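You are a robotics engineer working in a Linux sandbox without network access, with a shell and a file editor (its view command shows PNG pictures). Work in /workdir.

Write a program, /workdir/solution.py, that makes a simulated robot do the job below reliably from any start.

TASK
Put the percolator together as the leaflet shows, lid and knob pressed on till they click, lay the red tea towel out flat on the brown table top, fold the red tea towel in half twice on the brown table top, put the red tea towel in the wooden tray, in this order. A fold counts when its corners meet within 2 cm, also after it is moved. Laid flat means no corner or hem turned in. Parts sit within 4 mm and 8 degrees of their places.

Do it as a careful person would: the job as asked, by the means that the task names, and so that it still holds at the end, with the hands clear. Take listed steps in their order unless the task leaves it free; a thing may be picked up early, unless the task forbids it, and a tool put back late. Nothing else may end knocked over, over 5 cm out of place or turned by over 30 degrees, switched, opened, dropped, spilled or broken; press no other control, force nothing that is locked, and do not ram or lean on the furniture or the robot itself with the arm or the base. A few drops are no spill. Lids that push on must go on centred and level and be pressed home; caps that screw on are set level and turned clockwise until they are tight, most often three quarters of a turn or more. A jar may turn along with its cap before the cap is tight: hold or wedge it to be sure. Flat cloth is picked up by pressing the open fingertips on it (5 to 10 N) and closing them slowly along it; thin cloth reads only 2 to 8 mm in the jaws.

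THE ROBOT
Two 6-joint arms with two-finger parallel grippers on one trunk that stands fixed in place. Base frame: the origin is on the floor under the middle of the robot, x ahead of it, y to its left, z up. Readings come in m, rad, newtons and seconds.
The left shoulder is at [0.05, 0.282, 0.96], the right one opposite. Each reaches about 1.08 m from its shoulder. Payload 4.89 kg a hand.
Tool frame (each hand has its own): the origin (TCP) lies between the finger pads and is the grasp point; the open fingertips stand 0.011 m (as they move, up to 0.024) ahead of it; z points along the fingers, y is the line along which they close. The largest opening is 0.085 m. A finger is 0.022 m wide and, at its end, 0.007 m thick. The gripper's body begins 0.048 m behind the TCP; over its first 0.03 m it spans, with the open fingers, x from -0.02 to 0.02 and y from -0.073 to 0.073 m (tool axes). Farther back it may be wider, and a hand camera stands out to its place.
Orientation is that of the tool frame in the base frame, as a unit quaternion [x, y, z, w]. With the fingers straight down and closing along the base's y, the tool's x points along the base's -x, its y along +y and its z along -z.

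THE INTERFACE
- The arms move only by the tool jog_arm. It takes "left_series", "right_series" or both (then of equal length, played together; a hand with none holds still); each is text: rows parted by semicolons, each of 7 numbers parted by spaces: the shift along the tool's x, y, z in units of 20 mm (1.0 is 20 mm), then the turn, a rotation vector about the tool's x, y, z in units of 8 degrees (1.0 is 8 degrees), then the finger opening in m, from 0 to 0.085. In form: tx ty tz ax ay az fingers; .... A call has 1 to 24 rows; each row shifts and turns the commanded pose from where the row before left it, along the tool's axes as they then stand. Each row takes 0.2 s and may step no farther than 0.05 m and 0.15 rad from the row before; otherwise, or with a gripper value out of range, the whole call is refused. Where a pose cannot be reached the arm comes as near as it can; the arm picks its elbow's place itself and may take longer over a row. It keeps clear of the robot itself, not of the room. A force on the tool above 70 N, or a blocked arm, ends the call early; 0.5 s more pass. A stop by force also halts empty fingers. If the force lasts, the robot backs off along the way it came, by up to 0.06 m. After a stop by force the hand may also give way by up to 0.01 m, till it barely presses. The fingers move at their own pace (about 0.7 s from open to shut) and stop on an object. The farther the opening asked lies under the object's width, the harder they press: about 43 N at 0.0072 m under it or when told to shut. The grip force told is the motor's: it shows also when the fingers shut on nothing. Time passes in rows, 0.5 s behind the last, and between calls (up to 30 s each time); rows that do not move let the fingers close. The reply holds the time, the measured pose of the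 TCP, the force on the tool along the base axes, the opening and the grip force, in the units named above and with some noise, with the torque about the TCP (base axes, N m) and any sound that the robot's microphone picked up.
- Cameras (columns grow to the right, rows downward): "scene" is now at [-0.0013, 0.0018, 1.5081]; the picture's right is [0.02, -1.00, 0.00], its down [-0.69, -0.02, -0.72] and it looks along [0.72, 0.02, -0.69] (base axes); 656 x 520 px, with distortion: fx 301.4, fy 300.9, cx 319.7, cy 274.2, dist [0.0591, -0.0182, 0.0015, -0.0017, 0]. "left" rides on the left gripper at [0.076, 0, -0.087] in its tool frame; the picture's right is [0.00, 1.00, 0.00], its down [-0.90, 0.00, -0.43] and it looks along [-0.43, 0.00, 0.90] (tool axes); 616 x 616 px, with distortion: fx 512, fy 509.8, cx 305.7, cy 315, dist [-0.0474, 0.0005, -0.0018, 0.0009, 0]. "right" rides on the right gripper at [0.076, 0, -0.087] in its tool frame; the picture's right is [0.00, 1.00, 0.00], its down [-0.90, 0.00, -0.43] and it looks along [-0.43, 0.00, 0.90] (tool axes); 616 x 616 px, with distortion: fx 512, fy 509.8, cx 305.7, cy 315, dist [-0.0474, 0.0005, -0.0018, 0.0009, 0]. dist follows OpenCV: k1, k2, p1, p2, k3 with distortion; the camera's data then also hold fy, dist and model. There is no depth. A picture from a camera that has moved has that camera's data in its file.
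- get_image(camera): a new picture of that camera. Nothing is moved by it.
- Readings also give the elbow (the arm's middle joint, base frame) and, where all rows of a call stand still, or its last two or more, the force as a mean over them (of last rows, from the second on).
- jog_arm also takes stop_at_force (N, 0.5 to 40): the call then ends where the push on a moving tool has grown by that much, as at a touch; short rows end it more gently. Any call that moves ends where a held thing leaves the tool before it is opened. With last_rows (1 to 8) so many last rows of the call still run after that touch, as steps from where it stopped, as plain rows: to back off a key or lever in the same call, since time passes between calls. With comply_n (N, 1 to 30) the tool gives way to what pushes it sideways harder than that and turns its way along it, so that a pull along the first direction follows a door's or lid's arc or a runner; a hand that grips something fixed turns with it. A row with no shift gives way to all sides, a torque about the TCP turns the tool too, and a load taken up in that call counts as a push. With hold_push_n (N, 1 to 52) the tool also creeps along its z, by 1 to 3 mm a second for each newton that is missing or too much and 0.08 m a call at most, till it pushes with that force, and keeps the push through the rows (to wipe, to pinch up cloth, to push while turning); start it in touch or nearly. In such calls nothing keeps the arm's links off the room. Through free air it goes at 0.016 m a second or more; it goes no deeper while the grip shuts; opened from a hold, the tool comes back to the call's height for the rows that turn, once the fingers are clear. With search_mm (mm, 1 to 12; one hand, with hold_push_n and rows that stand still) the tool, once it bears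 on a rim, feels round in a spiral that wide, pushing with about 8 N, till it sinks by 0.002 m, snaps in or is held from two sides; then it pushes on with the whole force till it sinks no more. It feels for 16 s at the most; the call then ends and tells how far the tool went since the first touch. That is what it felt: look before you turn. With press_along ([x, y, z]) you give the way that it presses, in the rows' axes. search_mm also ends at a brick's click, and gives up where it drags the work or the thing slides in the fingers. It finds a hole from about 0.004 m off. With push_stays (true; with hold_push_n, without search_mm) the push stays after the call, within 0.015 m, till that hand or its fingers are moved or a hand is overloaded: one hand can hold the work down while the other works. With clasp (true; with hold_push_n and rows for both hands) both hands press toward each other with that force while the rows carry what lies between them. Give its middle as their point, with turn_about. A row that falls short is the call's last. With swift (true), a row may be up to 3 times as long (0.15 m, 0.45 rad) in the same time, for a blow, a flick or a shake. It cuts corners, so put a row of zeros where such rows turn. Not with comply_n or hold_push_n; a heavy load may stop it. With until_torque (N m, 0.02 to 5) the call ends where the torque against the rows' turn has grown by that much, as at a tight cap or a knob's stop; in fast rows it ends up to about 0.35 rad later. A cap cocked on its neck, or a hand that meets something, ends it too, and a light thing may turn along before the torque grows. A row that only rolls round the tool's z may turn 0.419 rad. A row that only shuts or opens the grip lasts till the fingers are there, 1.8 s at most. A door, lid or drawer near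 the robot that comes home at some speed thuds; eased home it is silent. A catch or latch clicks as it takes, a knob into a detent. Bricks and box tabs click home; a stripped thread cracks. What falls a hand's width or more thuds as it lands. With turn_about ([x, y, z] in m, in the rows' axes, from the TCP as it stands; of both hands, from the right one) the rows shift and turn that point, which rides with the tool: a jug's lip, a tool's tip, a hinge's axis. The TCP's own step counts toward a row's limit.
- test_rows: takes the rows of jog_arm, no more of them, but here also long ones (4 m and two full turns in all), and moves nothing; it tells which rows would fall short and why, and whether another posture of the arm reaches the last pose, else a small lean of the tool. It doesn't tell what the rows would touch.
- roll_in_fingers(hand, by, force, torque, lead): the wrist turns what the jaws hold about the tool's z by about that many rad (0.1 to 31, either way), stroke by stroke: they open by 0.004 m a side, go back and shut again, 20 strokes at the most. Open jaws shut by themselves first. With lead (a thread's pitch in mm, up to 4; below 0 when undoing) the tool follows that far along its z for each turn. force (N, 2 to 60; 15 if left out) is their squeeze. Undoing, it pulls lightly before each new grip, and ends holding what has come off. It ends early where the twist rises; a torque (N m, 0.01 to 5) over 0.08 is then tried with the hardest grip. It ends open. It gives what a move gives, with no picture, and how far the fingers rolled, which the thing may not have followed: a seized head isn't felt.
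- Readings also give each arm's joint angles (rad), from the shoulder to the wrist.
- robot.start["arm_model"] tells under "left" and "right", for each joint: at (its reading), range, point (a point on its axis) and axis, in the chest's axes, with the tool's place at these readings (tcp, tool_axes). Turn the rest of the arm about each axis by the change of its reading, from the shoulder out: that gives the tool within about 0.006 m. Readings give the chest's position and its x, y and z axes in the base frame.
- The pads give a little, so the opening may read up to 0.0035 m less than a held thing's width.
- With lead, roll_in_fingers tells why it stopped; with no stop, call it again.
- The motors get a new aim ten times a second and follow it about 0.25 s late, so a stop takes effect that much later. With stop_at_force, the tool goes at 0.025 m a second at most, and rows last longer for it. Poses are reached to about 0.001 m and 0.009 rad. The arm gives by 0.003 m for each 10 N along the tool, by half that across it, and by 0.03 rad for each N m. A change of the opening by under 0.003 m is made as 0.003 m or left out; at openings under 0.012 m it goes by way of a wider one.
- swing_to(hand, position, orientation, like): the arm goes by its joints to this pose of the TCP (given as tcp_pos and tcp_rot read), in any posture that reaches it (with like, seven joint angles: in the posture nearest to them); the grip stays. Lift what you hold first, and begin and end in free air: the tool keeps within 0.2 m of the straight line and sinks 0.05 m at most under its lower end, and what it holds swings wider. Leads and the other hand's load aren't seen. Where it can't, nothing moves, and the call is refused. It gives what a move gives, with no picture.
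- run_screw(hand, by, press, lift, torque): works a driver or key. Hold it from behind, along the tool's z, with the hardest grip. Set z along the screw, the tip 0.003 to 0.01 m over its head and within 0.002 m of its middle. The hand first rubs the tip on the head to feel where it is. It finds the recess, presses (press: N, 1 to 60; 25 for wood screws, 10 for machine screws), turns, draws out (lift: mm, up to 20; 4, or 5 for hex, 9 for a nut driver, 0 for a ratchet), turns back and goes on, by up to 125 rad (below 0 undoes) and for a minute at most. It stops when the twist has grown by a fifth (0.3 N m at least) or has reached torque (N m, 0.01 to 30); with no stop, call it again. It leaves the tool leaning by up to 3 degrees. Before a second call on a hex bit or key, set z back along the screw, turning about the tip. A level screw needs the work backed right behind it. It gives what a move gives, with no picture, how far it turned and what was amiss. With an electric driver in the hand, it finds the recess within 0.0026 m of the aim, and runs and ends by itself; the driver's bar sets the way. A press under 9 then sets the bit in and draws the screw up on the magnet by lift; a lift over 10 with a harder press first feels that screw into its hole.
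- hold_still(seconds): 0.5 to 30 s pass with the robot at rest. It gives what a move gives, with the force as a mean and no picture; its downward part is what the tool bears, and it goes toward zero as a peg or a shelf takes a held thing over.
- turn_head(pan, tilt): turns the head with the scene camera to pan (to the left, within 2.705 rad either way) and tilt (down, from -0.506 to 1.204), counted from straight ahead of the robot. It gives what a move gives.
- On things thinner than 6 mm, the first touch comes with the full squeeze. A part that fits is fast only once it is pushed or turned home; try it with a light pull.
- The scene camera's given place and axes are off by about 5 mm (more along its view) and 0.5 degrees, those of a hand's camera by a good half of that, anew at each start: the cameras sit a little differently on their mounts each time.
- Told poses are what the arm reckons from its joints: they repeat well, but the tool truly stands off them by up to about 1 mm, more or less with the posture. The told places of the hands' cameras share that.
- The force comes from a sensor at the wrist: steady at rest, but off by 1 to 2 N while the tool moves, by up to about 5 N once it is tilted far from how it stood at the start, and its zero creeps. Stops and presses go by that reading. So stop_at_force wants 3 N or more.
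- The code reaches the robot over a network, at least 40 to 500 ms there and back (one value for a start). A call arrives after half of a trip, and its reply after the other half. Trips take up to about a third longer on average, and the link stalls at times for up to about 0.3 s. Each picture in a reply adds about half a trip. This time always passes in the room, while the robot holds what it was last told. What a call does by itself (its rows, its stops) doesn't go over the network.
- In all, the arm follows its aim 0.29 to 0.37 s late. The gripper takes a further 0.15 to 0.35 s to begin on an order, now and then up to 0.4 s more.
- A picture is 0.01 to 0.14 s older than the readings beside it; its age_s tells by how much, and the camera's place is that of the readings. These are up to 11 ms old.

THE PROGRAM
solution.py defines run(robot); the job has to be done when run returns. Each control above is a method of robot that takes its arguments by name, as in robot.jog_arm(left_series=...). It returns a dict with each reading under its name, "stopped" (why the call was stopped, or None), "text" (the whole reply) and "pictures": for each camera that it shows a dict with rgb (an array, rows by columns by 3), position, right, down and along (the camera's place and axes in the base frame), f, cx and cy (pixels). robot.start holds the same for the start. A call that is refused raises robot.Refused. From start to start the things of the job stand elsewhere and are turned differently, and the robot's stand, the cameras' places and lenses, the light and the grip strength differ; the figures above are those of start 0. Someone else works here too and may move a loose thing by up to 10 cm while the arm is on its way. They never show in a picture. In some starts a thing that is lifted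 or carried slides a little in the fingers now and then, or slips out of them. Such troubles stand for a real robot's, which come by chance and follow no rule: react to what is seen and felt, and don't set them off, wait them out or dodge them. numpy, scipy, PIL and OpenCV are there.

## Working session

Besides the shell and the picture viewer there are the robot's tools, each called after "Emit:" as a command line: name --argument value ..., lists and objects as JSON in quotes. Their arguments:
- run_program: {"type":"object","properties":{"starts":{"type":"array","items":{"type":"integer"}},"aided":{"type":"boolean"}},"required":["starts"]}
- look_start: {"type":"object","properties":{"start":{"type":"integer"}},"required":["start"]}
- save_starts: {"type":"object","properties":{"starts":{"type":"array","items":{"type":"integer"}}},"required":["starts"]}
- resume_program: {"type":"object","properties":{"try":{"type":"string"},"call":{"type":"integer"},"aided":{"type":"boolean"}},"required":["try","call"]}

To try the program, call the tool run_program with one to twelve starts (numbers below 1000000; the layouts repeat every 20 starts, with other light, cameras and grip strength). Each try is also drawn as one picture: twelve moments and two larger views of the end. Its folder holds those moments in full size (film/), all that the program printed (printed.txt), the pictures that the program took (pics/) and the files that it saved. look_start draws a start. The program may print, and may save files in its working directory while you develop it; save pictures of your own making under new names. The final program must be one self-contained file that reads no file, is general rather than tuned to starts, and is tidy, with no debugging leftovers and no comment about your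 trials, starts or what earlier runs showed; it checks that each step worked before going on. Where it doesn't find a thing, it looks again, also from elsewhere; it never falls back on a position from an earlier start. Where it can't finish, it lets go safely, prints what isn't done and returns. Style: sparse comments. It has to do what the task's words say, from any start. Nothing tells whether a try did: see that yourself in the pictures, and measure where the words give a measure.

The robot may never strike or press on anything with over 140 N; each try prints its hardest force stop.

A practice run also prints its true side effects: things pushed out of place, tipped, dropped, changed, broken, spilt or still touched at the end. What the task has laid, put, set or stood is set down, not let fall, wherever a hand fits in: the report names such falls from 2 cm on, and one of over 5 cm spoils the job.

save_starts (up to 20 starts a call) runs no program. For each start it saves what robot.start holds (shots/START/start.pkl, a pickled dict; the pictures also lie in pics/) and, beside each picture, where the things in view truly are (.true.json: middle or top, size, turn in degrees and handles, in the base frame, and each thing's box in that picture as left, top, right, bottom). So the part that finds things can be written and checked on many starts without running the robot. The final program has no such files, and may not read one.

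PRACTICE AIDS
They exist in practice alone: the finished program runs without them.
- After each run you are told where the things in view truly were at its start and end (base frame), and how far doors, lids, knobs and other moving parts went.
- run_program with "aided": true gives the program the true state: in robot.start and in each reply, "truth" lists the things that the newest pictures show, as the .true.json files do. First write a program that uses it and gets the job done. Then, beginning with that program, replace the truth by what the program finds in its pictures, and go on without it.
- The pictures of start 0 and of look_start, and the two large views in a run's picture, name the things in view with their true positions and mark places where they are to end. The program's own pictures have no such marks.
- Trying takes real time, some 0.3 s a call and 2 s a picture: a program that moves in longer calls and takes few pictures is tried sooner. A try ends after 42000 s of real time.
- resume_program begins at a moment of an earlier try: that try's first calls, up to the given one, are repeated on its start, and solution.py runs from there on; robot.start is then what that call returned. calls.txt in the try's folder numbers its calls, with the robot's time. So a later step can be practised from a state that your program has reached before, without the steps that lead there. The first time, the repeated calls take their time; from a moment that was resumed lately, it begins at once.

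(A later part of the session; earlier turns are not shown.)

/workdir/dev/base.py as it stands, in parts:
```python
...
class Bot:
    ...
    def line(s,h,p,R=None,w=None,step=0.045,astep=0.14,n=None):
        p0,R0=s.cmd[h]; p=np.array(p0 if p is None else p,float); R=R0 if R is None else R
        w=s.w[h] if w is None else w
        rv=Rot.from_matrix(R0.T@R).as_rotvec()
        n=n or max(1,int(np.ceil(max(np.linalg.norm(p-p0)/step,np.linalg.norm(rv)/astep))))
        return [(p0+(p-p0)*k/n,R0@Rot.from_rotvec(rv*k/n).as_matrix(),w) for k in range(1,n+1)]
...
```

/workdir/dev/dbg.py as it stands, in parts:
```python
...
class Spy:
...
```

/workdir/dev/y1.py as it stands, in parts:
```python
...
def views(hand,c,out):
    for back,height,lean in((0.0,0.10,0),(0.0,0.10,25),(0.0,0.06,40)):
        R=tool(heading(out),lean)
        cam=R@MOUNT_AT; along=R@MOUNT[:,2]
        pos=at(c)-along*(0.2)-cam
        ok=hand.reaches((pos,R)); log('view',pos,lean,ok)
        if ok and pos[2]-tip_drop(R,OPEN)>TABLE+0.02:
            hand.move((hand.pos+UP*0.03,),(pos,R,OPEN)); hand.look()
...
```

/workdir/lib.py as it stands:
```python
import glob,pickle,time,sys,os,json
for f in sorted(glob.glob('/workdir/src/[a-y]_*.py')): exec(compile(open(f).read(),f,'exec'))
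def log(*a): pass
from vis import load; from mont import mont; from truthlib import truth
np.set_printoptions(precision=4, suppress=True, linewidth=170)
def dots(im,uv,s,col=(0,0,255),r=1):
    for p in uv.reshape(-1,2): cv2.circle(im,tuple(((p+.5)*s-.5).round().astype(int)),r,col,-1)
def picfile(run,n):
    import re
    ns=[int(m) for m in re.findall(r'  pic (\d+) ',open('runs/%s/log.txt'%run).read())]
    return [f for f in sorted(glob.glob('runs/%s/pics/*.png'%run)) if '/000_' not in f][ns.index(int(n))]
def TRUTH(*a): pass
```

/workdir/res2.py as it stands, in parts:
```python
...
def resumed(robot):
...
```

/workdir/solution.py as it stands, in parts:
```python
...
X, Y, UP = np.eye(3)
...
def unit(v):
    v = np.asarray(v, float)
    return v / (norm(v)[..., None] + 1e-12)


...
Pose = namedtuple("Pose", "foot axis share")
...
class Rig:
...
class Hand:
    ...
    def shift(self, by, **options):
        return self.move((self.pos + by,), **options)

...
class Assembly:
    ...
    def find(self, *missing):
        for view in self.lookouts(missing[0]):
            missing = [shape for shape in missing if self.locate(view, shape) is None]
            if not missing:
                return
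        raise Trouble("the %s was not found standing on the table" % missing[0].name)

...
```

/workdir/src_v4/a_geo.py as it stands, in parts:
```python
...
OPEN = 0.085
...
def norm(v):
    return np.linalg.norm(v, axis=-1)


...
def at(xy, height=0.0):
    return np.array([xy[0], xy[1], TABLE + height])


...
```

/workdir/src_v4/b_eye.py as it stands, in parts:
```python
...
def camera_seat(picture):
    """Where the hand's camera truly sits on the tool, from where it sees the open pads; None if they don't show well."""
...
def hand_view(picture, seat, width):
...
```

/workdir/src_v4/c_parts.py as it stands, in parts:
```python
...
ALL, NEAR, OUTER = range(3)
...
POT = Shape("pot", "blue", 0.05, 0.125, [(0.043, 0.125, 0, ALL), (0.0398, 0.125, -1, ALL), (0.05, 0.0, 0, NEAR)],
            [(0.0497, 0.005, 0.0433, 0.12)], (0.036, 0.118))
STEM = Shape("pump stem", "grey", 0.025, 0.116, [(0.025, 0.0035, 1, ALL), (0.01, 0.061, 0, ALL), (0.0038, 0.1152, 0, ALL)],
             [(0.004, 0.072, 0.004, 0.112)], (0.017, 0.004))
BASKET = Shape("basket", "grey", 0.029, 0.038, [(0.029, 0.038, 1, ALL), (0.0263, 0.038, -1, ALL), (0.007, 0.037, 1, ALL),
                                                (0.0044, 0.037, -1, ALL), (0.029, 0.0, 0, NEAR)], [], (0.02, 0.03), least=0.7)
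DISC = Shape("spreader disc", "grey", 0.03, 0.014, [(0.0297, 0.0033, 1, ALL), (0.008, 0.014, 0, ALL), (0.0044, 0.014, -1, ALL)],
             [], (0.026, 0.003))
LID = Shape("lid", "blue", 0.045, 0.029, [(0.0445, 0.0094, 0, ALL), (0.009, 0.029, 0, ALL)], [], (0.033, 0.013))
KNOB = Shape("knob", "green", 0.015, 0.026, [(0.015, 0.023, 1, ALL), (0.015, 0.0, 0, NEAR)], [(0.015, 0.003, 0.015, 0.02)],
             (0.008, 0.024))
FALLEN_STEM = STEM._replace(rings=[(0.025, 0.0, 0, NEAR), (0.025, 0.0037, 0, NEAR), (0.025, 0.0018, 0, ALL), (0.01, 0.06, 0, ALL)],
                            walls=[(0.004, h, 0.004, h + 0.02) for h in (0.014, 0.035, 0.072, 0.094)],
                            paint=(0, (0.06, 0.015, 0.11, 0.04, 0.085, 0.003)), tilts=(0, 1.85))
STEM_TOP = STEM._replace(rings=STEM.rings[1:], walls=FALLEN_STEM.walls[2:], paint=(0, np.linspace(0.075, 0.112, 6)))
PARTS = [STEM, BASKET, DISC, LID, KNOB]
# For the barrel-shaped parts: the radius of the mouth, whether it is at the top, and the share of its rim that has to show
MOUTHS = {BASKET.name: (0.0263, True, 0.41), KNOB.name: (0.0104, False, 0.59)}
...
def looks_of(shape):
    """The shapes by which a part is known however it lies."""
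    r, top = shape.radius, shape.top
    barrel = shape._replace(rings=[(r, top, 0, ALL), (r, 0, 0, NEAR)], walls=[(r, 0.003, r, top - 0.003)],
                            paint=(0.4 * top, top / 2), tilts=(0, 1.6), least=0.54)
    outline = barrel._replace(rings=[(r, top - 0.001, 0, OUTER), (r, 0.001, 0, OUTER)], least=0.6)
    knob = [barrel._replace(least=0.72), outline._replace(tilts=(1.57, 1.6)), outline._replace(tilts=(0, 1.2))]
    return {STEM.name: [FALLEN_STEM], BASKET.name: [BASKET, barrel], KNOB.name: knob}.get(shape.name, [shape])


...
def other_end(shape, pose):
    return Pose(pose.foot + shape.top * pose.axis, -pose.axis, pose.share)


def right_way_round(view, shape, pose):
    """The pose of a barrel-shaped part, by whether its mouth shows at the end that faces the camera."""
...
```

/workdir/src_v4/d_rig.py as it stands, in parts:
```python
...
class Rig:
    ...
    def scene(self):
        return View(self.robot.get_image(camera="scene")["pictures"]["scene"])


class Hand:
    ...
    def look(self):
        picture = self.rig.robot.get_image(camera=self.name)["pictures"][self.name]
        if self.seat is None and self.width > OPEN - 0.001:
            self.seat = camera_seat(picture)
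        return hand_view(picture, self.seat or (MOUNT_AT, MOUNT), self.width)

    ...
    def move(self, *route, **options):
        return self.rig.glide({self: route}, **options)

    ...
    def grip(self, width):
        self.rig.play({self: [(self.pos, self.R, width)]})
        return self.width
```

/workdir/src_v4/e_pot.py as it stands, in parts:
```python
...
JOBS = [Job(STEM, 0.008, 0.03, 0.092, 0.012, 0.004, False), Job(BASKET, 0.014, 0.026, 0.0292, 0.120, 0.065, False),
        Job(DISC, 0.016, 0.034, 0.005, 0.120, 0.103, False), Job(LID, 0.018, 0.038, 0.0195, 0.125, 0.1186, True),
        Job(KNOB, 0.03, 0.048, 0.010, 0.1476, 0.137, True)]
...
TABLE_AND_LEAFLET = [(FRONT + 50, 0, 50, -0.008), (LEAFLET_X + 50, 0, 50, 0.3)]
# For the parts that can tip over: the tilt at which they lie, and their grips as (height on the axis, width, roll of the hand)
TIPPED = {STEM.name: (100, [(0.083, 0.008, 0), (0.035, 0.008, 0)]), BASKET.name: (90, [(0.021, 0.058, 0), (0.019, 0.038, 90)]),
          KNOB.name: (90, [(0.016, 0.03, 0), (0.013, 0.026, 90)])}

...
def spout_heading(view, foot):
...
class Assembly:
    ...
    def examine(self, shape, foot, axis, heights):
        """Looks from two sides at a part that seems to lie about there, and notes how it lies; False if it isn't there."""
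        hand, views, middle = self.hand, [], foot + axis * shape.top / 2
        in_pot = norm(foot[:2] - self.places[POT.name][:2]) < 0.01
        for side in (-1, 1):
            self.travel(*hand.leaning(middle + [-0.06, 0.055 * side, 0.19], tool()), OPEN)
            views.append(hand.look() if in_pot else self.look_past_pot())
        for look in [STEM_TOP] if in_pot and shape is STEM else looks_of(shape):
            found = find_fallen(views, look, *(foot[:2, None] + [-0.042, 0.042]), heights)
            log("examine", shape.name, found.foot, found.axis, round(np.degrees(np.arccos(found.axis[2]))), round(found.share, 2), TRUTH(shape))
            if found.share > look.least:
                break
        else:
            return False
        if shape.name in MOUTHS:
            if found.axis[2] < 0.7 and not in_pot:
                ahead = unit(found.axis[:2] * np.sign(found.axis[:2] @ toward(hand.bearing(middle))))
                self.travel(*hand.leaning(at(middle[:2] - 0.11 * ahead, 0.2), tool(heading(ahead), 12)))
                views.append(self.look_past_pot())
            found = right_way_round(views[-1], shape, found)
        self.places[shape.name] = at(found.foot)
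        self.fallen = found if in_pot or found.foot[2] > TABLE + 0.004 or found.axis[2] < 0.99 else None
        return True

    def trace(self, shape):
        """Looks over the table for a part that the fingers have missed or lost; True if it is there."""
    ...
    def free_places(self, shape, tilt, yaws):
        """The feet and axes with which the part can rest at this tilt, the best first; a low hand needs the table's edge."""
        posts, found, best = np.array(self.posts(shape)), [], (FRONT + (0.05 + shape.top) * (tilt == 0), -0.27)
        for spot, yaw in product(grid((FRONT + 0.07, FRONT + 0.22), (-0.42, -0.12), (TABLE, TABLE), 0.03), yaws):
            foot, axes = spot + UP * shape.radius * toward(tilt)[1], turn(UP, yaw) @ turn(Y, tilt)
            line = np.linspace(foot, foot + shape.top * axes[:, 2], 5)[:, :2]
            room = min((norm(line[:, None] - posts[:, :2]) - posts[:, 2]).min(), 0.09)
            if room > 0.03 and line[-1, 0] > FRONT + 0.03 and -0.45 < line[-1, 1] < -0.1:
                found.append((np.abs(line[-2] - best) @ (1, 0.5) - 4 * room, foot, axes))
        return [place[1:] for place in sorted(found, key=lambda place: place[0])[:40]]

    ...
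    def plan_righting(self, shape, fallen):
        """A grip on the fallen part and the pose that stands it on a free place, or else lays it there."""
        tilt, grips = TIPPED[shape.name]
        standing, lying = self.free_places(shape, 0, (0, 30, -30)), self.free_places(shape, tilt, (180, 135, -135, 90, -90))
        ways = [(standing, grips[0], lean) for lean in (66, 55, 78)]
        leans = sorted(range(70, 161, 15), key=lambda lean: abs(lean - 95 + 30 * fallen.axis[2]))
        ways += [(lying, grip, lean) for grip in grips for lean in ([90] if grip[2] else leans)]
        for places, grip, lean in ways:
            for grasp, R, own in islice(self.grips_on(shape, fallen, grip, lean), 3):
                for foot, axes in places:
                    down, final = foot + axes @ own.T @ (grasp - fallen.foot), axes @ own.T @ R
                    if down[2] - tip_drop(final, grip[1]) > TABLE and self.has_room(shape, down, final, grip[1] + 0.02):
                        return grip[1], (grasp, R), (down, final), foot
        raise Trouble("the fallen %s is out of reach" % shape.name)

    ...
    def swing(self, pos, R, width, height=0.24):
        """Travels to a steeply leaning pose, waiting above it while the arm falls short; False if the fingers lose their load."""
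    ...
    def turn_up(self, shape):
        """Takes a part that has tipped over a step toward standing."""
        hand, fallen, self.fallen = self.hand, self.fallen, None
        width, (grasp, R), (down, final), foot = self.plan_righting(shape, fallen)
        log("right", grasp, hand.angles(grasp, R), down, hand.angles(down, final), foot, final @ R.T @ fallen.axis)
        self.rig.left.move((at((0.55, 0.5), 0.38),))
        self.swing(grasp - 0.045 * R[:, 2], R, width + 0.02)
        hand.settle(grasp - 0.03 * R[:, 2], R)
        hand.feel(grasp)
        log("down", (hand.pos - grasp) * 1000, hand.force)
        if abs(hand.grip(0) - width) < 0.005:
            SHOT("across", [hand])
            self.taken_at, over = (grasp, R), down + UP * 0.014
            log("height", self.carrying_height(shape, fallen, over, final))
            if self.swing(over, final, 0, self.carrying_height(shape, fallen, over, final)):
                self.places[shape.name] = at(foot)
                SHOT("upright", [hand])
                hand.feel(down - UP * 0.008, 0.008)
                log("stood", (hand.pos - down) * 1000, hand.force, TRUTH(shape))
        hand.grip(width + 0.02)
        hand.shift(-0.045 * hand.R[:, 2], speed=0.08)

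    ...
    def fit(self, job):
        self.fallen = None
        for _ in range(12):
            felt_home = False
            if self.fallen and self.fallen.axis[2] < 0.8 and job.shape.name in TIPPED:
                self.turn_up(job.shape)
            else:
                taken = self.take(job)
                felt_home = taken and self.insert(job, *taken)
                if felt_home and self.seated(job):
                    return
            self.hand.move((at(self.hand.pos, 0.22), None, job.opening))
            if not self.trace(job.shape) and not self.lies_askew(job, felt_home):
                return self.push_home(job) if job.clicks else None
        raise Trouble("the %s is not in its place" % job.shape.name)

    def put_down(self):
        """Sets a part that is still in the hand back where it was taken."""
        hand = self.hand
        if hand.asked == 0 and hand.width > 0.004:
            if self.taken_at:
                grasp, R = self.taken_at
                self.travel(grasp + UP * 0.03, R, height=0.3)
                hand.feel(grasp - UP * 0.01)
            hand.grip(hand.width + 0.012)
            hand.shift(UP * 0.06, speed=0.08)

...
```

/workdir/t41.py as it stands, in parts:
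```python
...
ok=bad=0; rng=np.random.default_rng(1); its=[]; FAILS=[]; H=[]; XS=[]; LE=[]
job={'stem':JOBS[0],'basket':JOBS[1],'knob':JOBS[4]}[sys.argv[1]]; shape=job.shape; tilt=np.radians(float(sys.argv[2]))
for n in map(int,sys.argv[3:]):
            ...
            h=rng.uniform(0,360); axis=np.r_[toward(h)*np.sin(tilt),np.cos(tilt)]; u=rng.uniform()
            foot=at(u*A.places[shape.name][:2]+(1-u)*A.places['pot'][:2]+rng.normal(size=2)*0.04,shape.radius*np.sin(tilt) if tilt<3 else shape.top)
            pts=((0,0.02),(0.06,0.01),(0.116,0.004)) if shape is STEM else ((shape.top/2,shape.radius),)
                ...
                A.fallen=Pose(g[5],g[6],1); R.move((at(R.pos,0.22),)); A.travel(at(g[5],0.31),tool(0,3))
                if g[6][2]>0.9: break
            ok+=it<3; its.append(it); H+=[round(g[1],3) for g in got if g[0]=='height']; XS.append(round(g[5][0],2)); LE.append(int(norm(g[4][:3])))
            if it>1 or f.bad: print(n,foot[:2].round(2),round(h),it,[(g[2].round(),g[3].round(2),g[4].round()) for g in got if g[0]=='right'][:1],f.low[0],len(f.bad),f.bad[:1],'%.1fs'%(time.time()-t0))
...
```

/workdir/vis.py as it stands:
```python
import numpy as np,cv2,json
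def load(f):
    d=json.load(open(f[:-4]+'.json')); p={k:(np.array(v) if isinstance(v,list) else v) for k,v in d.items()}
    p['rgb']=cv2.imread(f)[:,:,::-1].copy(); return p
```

```bash
cd /workdir && python3 - <<'E'
p='src/c_parts.py'; s=open(p).read()
s=s.replace('''PARTS = [STEM, BASKET, DISC, LID, KNOB]
''','''UPTURNED_DISC = DISC._replace(radius=0.008, rings=[(0.0297, 0.0137, 1, ALL), (0.0044, 0.014, -1, ALL)], paint=(0.026, 0.014), least=0.82)
UPTURNED_LID = LID._replace(radius=0.009, rings=[(0.0447, 0.021, 0, ALL), (0.0353, 0.029, -1, ALL)], paint=(0.03, 0.026), least=0.7)
PARTS = [STEM, BASKET, DISC, LID, KNOB]
''')
s=s.replace('''    return {STEM.name: [FALLEN_STEM], BASKET.name: [BASKET, barrel], KNOB.name: knob}.get(shape.name, [shape])''',
'''    return [[FALLEN_STEM], [BASKET, barrel], [UPTURNED_DISC, DISC], [UPTURNED_LID, LID], knob][PARTS.index(shape)]''')
open(p,'w').write(s)
p='src/e_pot.py'; s=open(p).read()
s=s.replace('''# For the parts that can tip over: the tilt at which they lie, and their grips as (height on the axis, width, roll of the hand)
TIPPED = {STEM.name: (100, [(0.083, 0.008, 0), (0.035, 0.008, 0)]), BASKET.name: (90, [(0.021, 0.058, 0), (0.019, 0.038, 90)]),
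''','''# For righting a part: the tilt at which it lies or from which it settles upright, and its grips as (height on the axis, width, roll)
TIPPED = {STEM.name: (100, [(0.083, 0.008, 0), (0.035, 0.008, 0)]), BASKET.name: (90, [(0.021, 0.058, 0), (0.019, 0.038, 90)]),
          DISC.name: (50, [(-0.003, 0.06, 0)]), LID.name: (50, [(-0.006, 0.077, 0)]),
''')
s=s.replace('''            found = right_way_round(views[-1], shape, found)
''','''            found = right_way_round(views[-1], shape, found)
        elif look is UPTURNED_DISC or look is UPTURNED_LID:
            found = other_end(shape, found)
''')
s=s.replace("if room > 0.03 and line[-1, 0]","if room > max(0.03, shape.radius + 0.001) and line[-1, 0]")
s=s.replace('''        standing, lying = self.free_places(shape, 0, (0, 30, -30)), self.free_places(shape, tilt, (180, 135, -135, 90, -90))
''','''        standing = self.free_places(shape, 0, (0, 30, -30))
        lying = self.free_places(shape, tilt, (0, 30, -30) if tilt < 90 else (180, 135, -135, 90, -90))
''')
s=s.replace('''        self.swing(grasp - 0.045 * R[:, 2], R, width + 0.02)
''','''        opening = min(width + 0.02, OPEN)
        self.swing(grasp - 0.045 * R[:, 2], R, opening)
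''')
s=s.replace('''        hand.grip(width + 0.02)
''','''        hand.grip(opening)
''')
s=s.replace("if self.fallen and self.fallen.axis[2] < 0.8 and job.shape.name in TIPPED:","if self.fallen and self.fallen.axis[2] < 0.8:")
s=s.replace("hand.grip(hand.width + 0.012)","hand.grip(min(hand.width + 0.012, OPEN))")
open(p,'w').write(s)
s=open('t41.py').read()
s=s.replace("'knob':JOBS[4]}","'knob':JOBS[4],'disc':JOBS[2],'lid':JOBS[3]}")
s=s.replace("shape.radius*np.sin(tilt) if tilt<3 else shape.top)","shape.radius*np.sin(tilt) if tilt<2.5 else -shape.top*np.cos(tilt)+0.009*np.sin(tilt))")
s=s.replace("if g[6][2]>0.9: break","if g[6][2]>(0.5 if shape in (LID,DISC) else 0.9): LE.append((int(norm(g[2][:3])),int(g[2][3]),int(norm(g[4][:3])),int(g[4][3]))); break").replace("; LE.append(int(norm(g[4][:3])))","")
open('t41.py','w').write(s)
E
diff src_v4/e_pot.py src/e_pot.py | grep -c '^>'; timeout 280 python3 t41.py lid 180 0 1 2 3 4 5 8
```

```text
12
['lid', '180'] 21 0 [21]
H [0.091 0.091 0.091 0.091 0.091 0.091 0.091 0.091 0.091 0.091 0.216 0.091 0.091 0.216 0.091 0.216 0.191 0.091 0.091 0.091 0.166]
X [0.67 0.67 0.67 0.67 0.67 0.67 0.67 0.67 0.67 0.67 0.67 0.67 0.67 0.67 0.67 0.67 0.67 0.67 0.67 0.67 0.67]
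lean [(49, -175, 79, 29), (49, 118, 79, 29), (50, 156, 79, 29), (50, -85, 79, -29), (50, -86, 79, -29), (50, -69, 79, -29), (49, -129, 79, -29), (50, 149, 79, -29), (50, 128, 79, -29), (49, -52, 79, 29), (49, -95, 79, 29), (49, -70, 79, 29), (49, -117, 79, 29), (49, -122, 79, 29), (50, -93, 79, 29), (49, -124, 79, 29), (49, -104, 79, 29), (49, 92, 79, 29), (50, -164, 79, -29), (49, -148, 79, -29), (49, 161, 79, -29)]
```

```bash
cd /workdir; (timeout 250 python3 t41.py lid 152 0 1 2 3 4 5 8 | cut -c1-400 & timeout 250 python3 t41.py disc 180 0 1 2 3 | cut -c1-400;  timeout 250 python3 t41.py disc 154 4 5 6 7 | cut -c1-400; wait)
cat > dev/y4.py <<'E'
def run(robot):
    rig,pot,t=resumed(robot)
    pot.places={POT.name:at((0.8635,-0.2455)),LID.name:at((0.70,-0.406)),KNOB.name:at((0.887,-0.125))}; pot.spout=179; pot.done=PARTS[:3]
    try:
        log('trace',pot.trace(LID),pot.fallen)
        pot.turn_up(LID); pot.hand.look(); rig.scene(); log('after',TRUTH(LID))
        pot.hand.move((at(pot.hand.pos, 0.22), None, 0.038)); log('trace',pot.trace(LID),pot.fallen)
        pot.fit(JOBS[3]); log('fitted',TRUTH(LID))
    except (Again,Trouble) as why: log('STOP',why)
E
python3 res2.py 064_start1048 dev/y4.py; python3 - <<'E'
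from lib import *
d='runs/064_start1048'; seat=camera_seat(load(d+'/pics/000_right.png'))
v=hand_view(load(d+'/pics/085_right.png'),seat,OPEN); print(spout_heading(v,at((0.8635,-0.2455))))
E
```

```text
['disc', '180'] 12 0 [12]
H [0.082 0.082 0.082 0.182 0.082 0.082 0.082 0.082 0.082 0.082 0.082 0.182]
X [0.67 0.67 0.67 0.67 0.67 0.67 0.67 0.67 0.67 0.67 0.67 0.67]
lean [(49, 184, 79, -29), (49, 112, 79, -29), (49, 118, 79, -29), (50, 108, 79, -29), (50, 106, 79, -29), (50, 117, 79, -29), (50, 86, 79, -29), (49, -129, 79, -29), (49, 104, 79, -29), (49, -52, 79, -29), (49, -70, 79, -29), (50, 10, 79, 149)]
['lid', '152'] 21 0 [21]
H [0.092 0.092 0.092 0.092 0.216 0.216 0.092 0.192 0.092 0.092 0.092 0.217 0.092 0.192 0.091 0.192 0.192 0.092 0.192 0.092 0.167]
X [0.67 0.67 0.67 0.67 0.67 0.67 0.67 0.67 0.67 0.67 0.67 0.67 0.67 0.67 0.67 0.67 0.67 0.67 0.67 0.67 0.67]
lean [(36, -175, 64, 0), (36, 118, 64, 0), (80, -54, 64, 0), (54, -59, 64, 0), (73, -77, 79, -29), (41, -34, 79, -29), (36, -129, 64, 0), (36, -57, 64, 0), (48, 89, 64, 0), (36, 68, 64, 0), (36, -52, 64, 0), (44, -85, 64, 0), (36, -117, 64, 0), (36, -122, 64, 0), (67, -69, 79, 29), (36, -124, 64, 0), (44, -94, 64, 0), (36, 92, 64, 0), (40, 152, 64, -29), (36, -148, 64, -29), (36, 161, 64, -29)]
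['disc', '154'] 12 0 [12]
H [0.06  0.06  0.06  0.201 0.083 0.081 0.06  0.129 0.179 0.06  0.06  0.06 ]
X [0.67 0.67 0.67 0.67 0.67 0.67 0.67 0.67 0.67 0.67 0.67 0.67]
lean [(39, 175, 64, 0), (38, 112, 64, 0), (38, 118, 64, 0), (65, 94, 79, -29), (49, 94, 64, -29), (59, 71, 64, -29), (38, -129, 64, 29), (79, 157, 64, 29), (75, 160, 64, 29), (42, -70, 64, 29), (39, -79, 64, 29), (38, -117, 64, 29)]
178
```

Emit:
resume_program --try "064_start1048" --call 65 --aided true

```text
start 1048: the program ran to its end; ended at 220 s after 73 calls; force stops 0; side effects: none; picture: runs/065_start1048/film.png
truly, at the start (base frame, m): percolator pot middle [0.866, -0.246, 0.802], turned -1.0 degrees; pump stem middle [0.714, -0.256, 0.798], turned -77.0 degrees; grounds basket middle [0.877, -0.37, 0.759], turned -123.0 degrees; spreader disc middle [0.79, -0.059, 0.747], turned 1.0 degrees; percolator lid middle [0.699, -0.406, 0.754], turned 78.0 degrees; lid knob middle [0.887, -0.125, 0.753], turned -153.0 degrees; red tea towel middle [0.833, 0.127, 0.758], its own corners [[0.733, 0.104, 0.741], [0.827, 0.166, 0.742], [0.99, 0.211, 0.741], [0.86, 0.016, 0.741]], 31% lying open; brown table top top [0.91, 0.1, 0.74], turned -90.0 degrees; wooden tray inside top [0.937, 0.469, 0.744], turned -72.0 degrees
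truly, at the end (base frame, m): percolator pot middle [0.867, -0.246, 0.802], turned -1.0 degrees; spreader disc middle [0.865, -0.245, 0.85], turned 79.0 degrees; percolator lid middle [0.864, -0.246, 0.873], turned -151.0 degrees; lid knob middle [0.887, -0.125, 0.753], turned -153.0 degrees; red tea towel middle [0.833, 0.127, 0.758], its own corners [[0.733, 0.104, 0.741], [0.827, 0.166, 0.742], [0.99, 0.211, 0.741], [0.86, 0.016, 0.741]], 31% lying open; brown table top top [0.91, 0.1, 0.74], turned -90.0 degrees; wooden tray inside top [0.937, 0.469, 0.744], turned -72.0 degrees; leaflet middle [1.096, -0.299, 0.873], turned -83.0 degrees
```

```bash
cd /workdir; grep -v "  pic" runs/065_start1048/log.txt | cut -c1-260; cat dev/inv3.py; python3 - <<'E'
import cv2,glob,numpy as np
fs=[f for f in sorted(glob.glob('/workdir/runs/065_start1048/pics/*.png')) if '/000_' not in f][:15]
ims=[]
for f in fs:
    im=cv2.resize(cv2.imread(f),(340,340),interpolation=cv2.INTER_AREA); cv2.putText(im,f.split('/')[-1],(5,20),0,0.6,(0,255,255),2); ims.append(im)
while len(ims)%5: ims.append(ims[0]*0)
cv2.imwrite('/workdir/v/a.png',np.vstack([np.hstack(ims[i:i+5]) for i in range(0,len(ims),5)]))
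E
```

```text
 99.9 fallen? [ 0.75   -0.4648  0.7422] [0.0188 0.0377 0.9991] 0.99
105.7 examine lid [ 0.7523 -0.4639  0.7403] [-0.0359  0.0008  0.9994] 2 0.87 {'centre': [0.75, -0.464, 0.754], 'tilt': 180, 'foot_top_z': [0.74, 0.769]}
105.7 trace True Pose(foot=array([ 0.7512, -0.4639,  0.7693]), axis=array([ 0.0359, -0.0008, -0.9994]), share=np.float64(0.8738738738738738))
105.7 right [ 0.7541 -0.4605  0.7793] [-36.2048  32.4812   0.      46.0641] [ 0.6608 -0.2647  0.7717] [-40.    -69.282   0.    -30.   ] [ 0.67   -0.27    0.7745] [ 0.6634 -0.383   0.6428]
120.3 down [ 0.2468  0.1969 -0.2235] [-0.7  0.3  1.9]
122.6 across [(array([ 0.7545, -0.4601,  0.7796]), 77.5, array([-0., -0.,  2.]))] {'own_corners': [[0.733, 0.104, 0.741], [0.827, 0.166, 0.742], [0.99, 0.211, 0.741], [0.86, 0.016, 0.741]], 'lies_open': 0.31, 'top_z': 0.805} 
122.6 height 0.09067238954367393
127.5   !! 16 ['stopped in row 13 (right hand): the held thing left the tool; the commanded pose is now the measured one']
130.9 after {'centre': [0.797, -0.42, 0.754], 'tilt': 180, 'foot_top_z': [0.74, 0.769]}
135.4 fallen? [ 0.7973 -0.4192  0.7407] [ 0.028  -0.0296  0.9992] 0.91
140.8 examine lid [ 0.7982 -0.4202  0.7403] [-0.0047 -0.0064  1.    ] 0 0.96 {'centre': [0.797, -0.42, 0.754], 'tilt': 180, 'foot_top_z': [0.74, 0.769]}
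140.8 trace True Pose(foot=array([ 0.7981, -0.4204,  0.7693]), axis=array([ 0.0047,  0.0064, -1.    ]), share=np.float64(0.9594594594594594))
144.9 locate lid 0.02 [ 0.8089 -0.4204  0.7401] 0.4
148.7 fallen? [ 0.7964 -0.4197  0.742 ] [ 0.0551 -0.0344  0.9979] 0.86
154.2 examine lid [ 0.7977 -0.4205  0.7412] [-0.0007  0.0147  0.9999] 1 0.95 {'centre': [0.797, -0.42, 0.754], 'tilt': 180, 'foot_top_z': [0.74, 0.769]}
154.2 right [ 0.7979 -0.4246  0.7801] [ 49.0966   2.4665   0.     -87.124 ] [ 0.6608 -0.2647  0.7717] [-40.    -69.282   0.    -30.   ] [ 0.67   -0.27    0.7745] [ 0.6634 -0.383   0.6428]
168.8 down [ 0.367   0.1161 -0.541 ] [ 2.7 -1.1  2.7]
170.9 across [(array([ 0.7982, -0.4246,  0.7797]), 77.5, array([ 3., -1.,  3.]))] {'own_corners': [[0.733, 0.104, 0.741], [0.827, 0.166, 0.742], [0.99, 0.211, 0.741], [0.86, 0.016, 0.741]], 'lies_open': 0.31, 'top_z': 0.805} 
170.9 height 0.09067238954368026
179.5 upright [(array([ 0.6615, -0.2646,  0.785 ]), 77.5, array([-1.,  0., -3.]))] {'own_corners': [[0.733, 0.104, 0.741], [0.827, 0.166, 0.742], [0.99, 0.211, 0.741], [0.86, 0.016, 0.741]], 'lies_open': 0.31, 'top_z': 0.805} 
183.3   !! 49 ["stopped in row 14 (right hand): the force on the tool changed by as much as was asked; the commanded pose now lies on the row's line, as far along as the tool g"]
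183.3 stood [-0.6275  1.0043 -5.9724] [-1.   0.3 -2.2] {'centre': [0.68, -0.275, 0.779], 'tilt': 50, 'foot_top_z': [0.731, 0.827]}
192.3 fallen? [ 0.6708 -0.2714  0.7404] [-0.  0.  1.] 0.95
198.1 examine lid [ 0.6634 -0.2718  0.7408] [0.0904 0.0148 0.9958] 5 0.34 {'centre': [0.67, -0.271, 0.754], 'tilt': 0, 'foot_top_z': [0.74, 0.769]}
198.1 examine lid [ 0.67   -0.2711  0.7417] [-0.024  -0.0081  0.9997] 1 0.9 {'centre': [0.67, -0.271, 0.754], 'tilt': 0, 'foot_top_z': [0.74, 0.769]}
203.7 locate lid 0.02 [ 0.6702 -0.2712  0.74  ] 0.91
206.5 down [-0.3941 -0.5915 -0.0784] [ 0.2 -0.6 -0.2]
210.9 held [ 0.1207 -0.5611  0.2741] [-0.2132  0.0442  0.038 ] 0.89
210.9 locate pot 0.012 [ 0.8644 -0.2455  0.7401] 0.92
214.6   !! 67 ["stopped in row 6 (right hand): the force on the tool changed by as much as was asked; the commanded pose now lies on the row's line, as far along as the tool go"]
214.6 in [ -0.2876   0.0888 122.4031] [-1.2 -1.1 -2.3]
216.2   !! 68 ['heard: snap']
216.2 press 20 [ 0.8635 -0.246   0.9025] [-6.5 -0.8 19.1] 0.0196
220.3 seated [  0.4655   0.3538 118.2749] 0.95 {'centre': [0.864, -0.246, 0.873], 'tilt': 0, 'foot_top_z': [0.858, 0.887]}
220.3 fitted {'centre': [0.864, -0.246, 0.873], 'tilt': 0, 'foot_top_z': [0.858, 0.887]}

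# dev only: turn a part over, then let the program right it
def run(robot):
    rig = Rig(Spy(robot)); a = Assembly(rig)
    try:
        a.find(POT, *PARTS)
        pick = int(abs(rig.right.pos[0] * 1e4) + abs(rig.right.pos[1] * 1e7)) % 3
        shape = KNOB
        a.trace(shape)
        if shape is STEM:
            fp = a.free_places; a.free_places = lambda s, t, y: fp(s, t, y)[int(rig.reply['time'] * 10) % 25:] if t else []
            a.fallen = Pose(a.places[shape.name], unit([0.01, 0, 1]), 1); a.turn_up(shape); rig.right.move((at(rig.right.pos, 0.22),))
            a.free_places = fp
        else:
            a.fallen = Pose(a.places[shape.name] + UP * shape.top, unit([0.01, 0, -1]), 1); a.turn_up(shape); rig.right.move((at(rig.right.pos, 0.22),))
            a.trace(shape); log('LAID', TRUTH(shape), a.fallen)
            a.fallen = other_end(shape, a.fallen); a.turn_up(shape); rig.right.move((at(rig.right.pos, 0.22),))
        for _ in range(7):
            a.trace(shape); log('NOW', TRUTH(shape), a.fallen)
            if not a.fallen or a.fallen.axis[2] > 0.8: break
            a.turn_up(shape); rig.right.move((at(rig.right.pos, 0.22),))
        print('Done.', shape.name, TRUTH(shape))
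    except Cap: print('CAP')
    except Trouble as why:
        print('Stopped', shape.name, repr(why)); log('STOP', repr(why))
```

View /workdir/v/a.png

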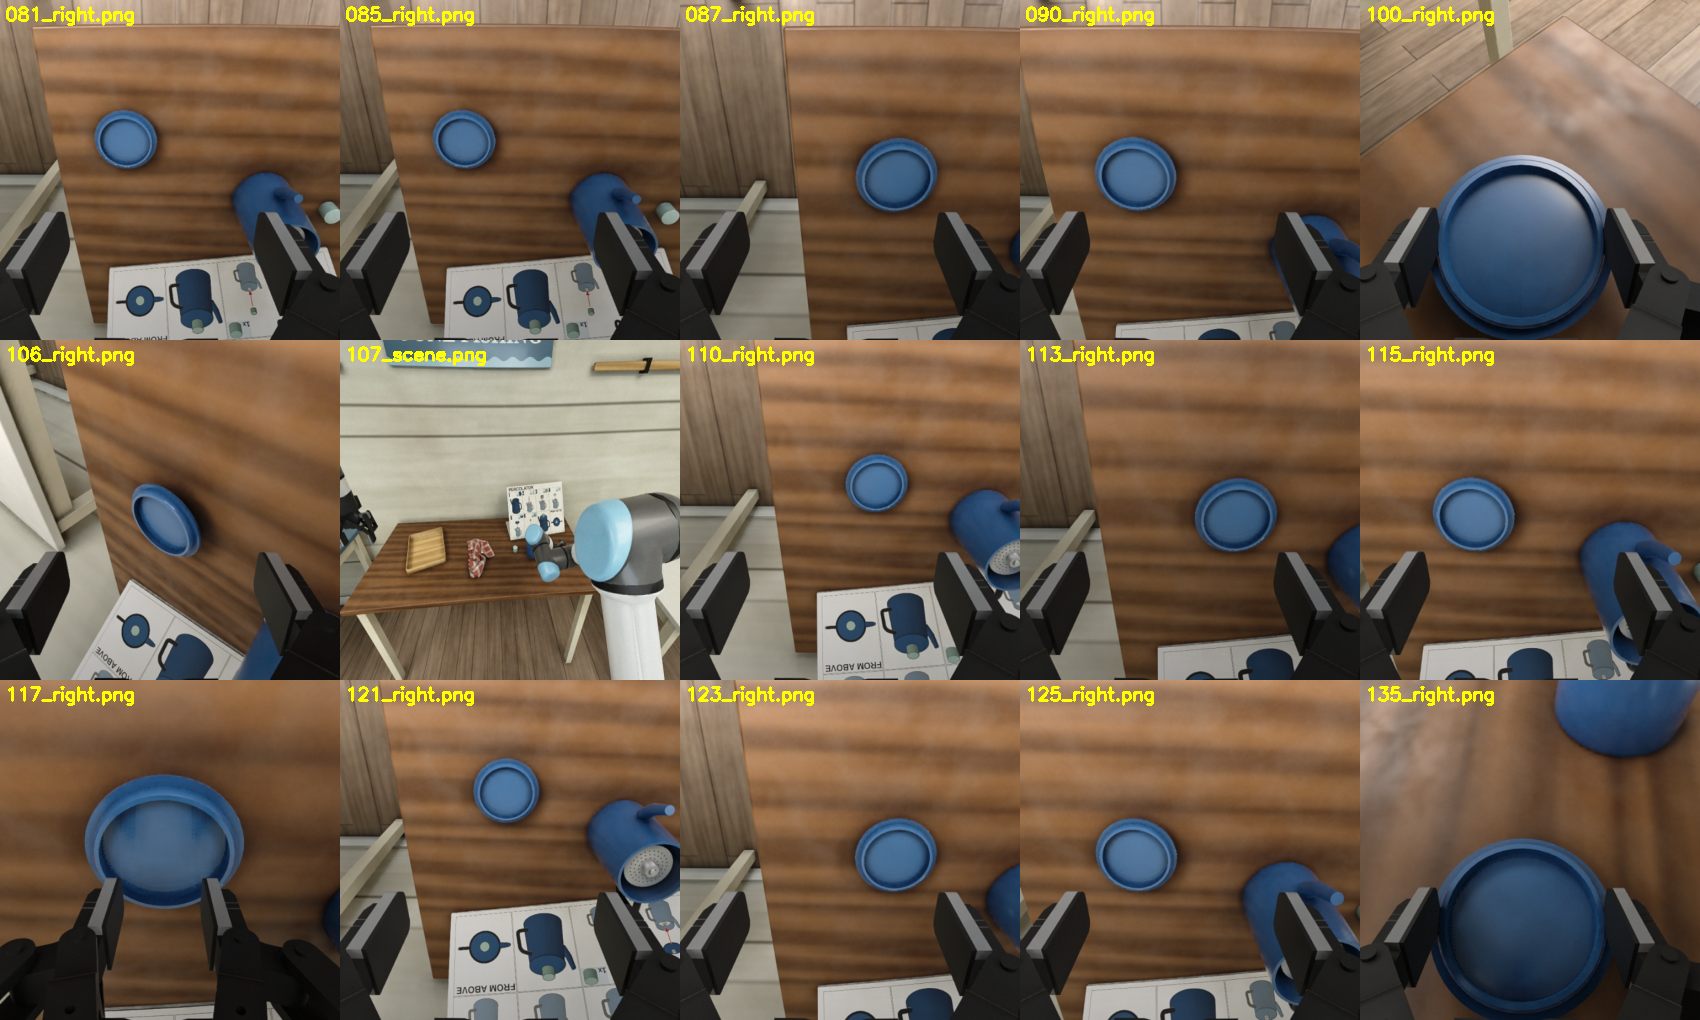

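```bash
cd /workdir && cat > dev/inv4.py <<'E'

# dev only: turn the disc and the lid over, then let the program fit them
def run(robot):
    rig = Rig(Spy(robot)); a = Assembly(rig); h = rig.right; seen = []
    try:
        a.find(POT, *PARTS)
        for job in JOBS[:4]:
            shape = job.shape
            if shape in (DISC, LID) and a.trace(shape):
                real = TIPPED[shape.name]; TIPPED[shape.name] = (45, [(-0.0025, job.grip, 0)])
                fp = a.free_places; a.free_places = lambda s, t, y: fp(s, t, y)[int(rig.reply['time'] * 10) % 12:] if t else []
                log('EMULATE')
                try:
                    a.fallen = Pose(a.places[shape.name] + UP * shape.top, unit([0.001, 0, -1]), 1); a.turn_up(shape)
                    h.grip(OPEN); h.shift(-0.03 * h.R[:, 2], speed=0.08); h.move((at(h.pos, 0.22),))
                except Trouble as why: log('EMU STOP', why)
                TIPPED[shape.name] = real; a.free_places = fp
                rig.scene(); log('INVERTED', shape.name, TRUTH(shape)); seen.append((TRUTH(shape) or {}).get('tilt'))
            a.fit(job); a.done.append(shape); log('FITTED', shape.name, TRUTH(shape))
        print('Done.', seen)
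    except Cap: print('CAP', seen)
    except Trouble as why:
        print('Stopped', shape.name, repr(why), seen); log('STOP', repr(why))
E
cat src/[a-y]_*.py dev/dbg.py dev/inv4.py > solution.py; echo "CAP=700" >> solution.py
```

```text
(no output)
```

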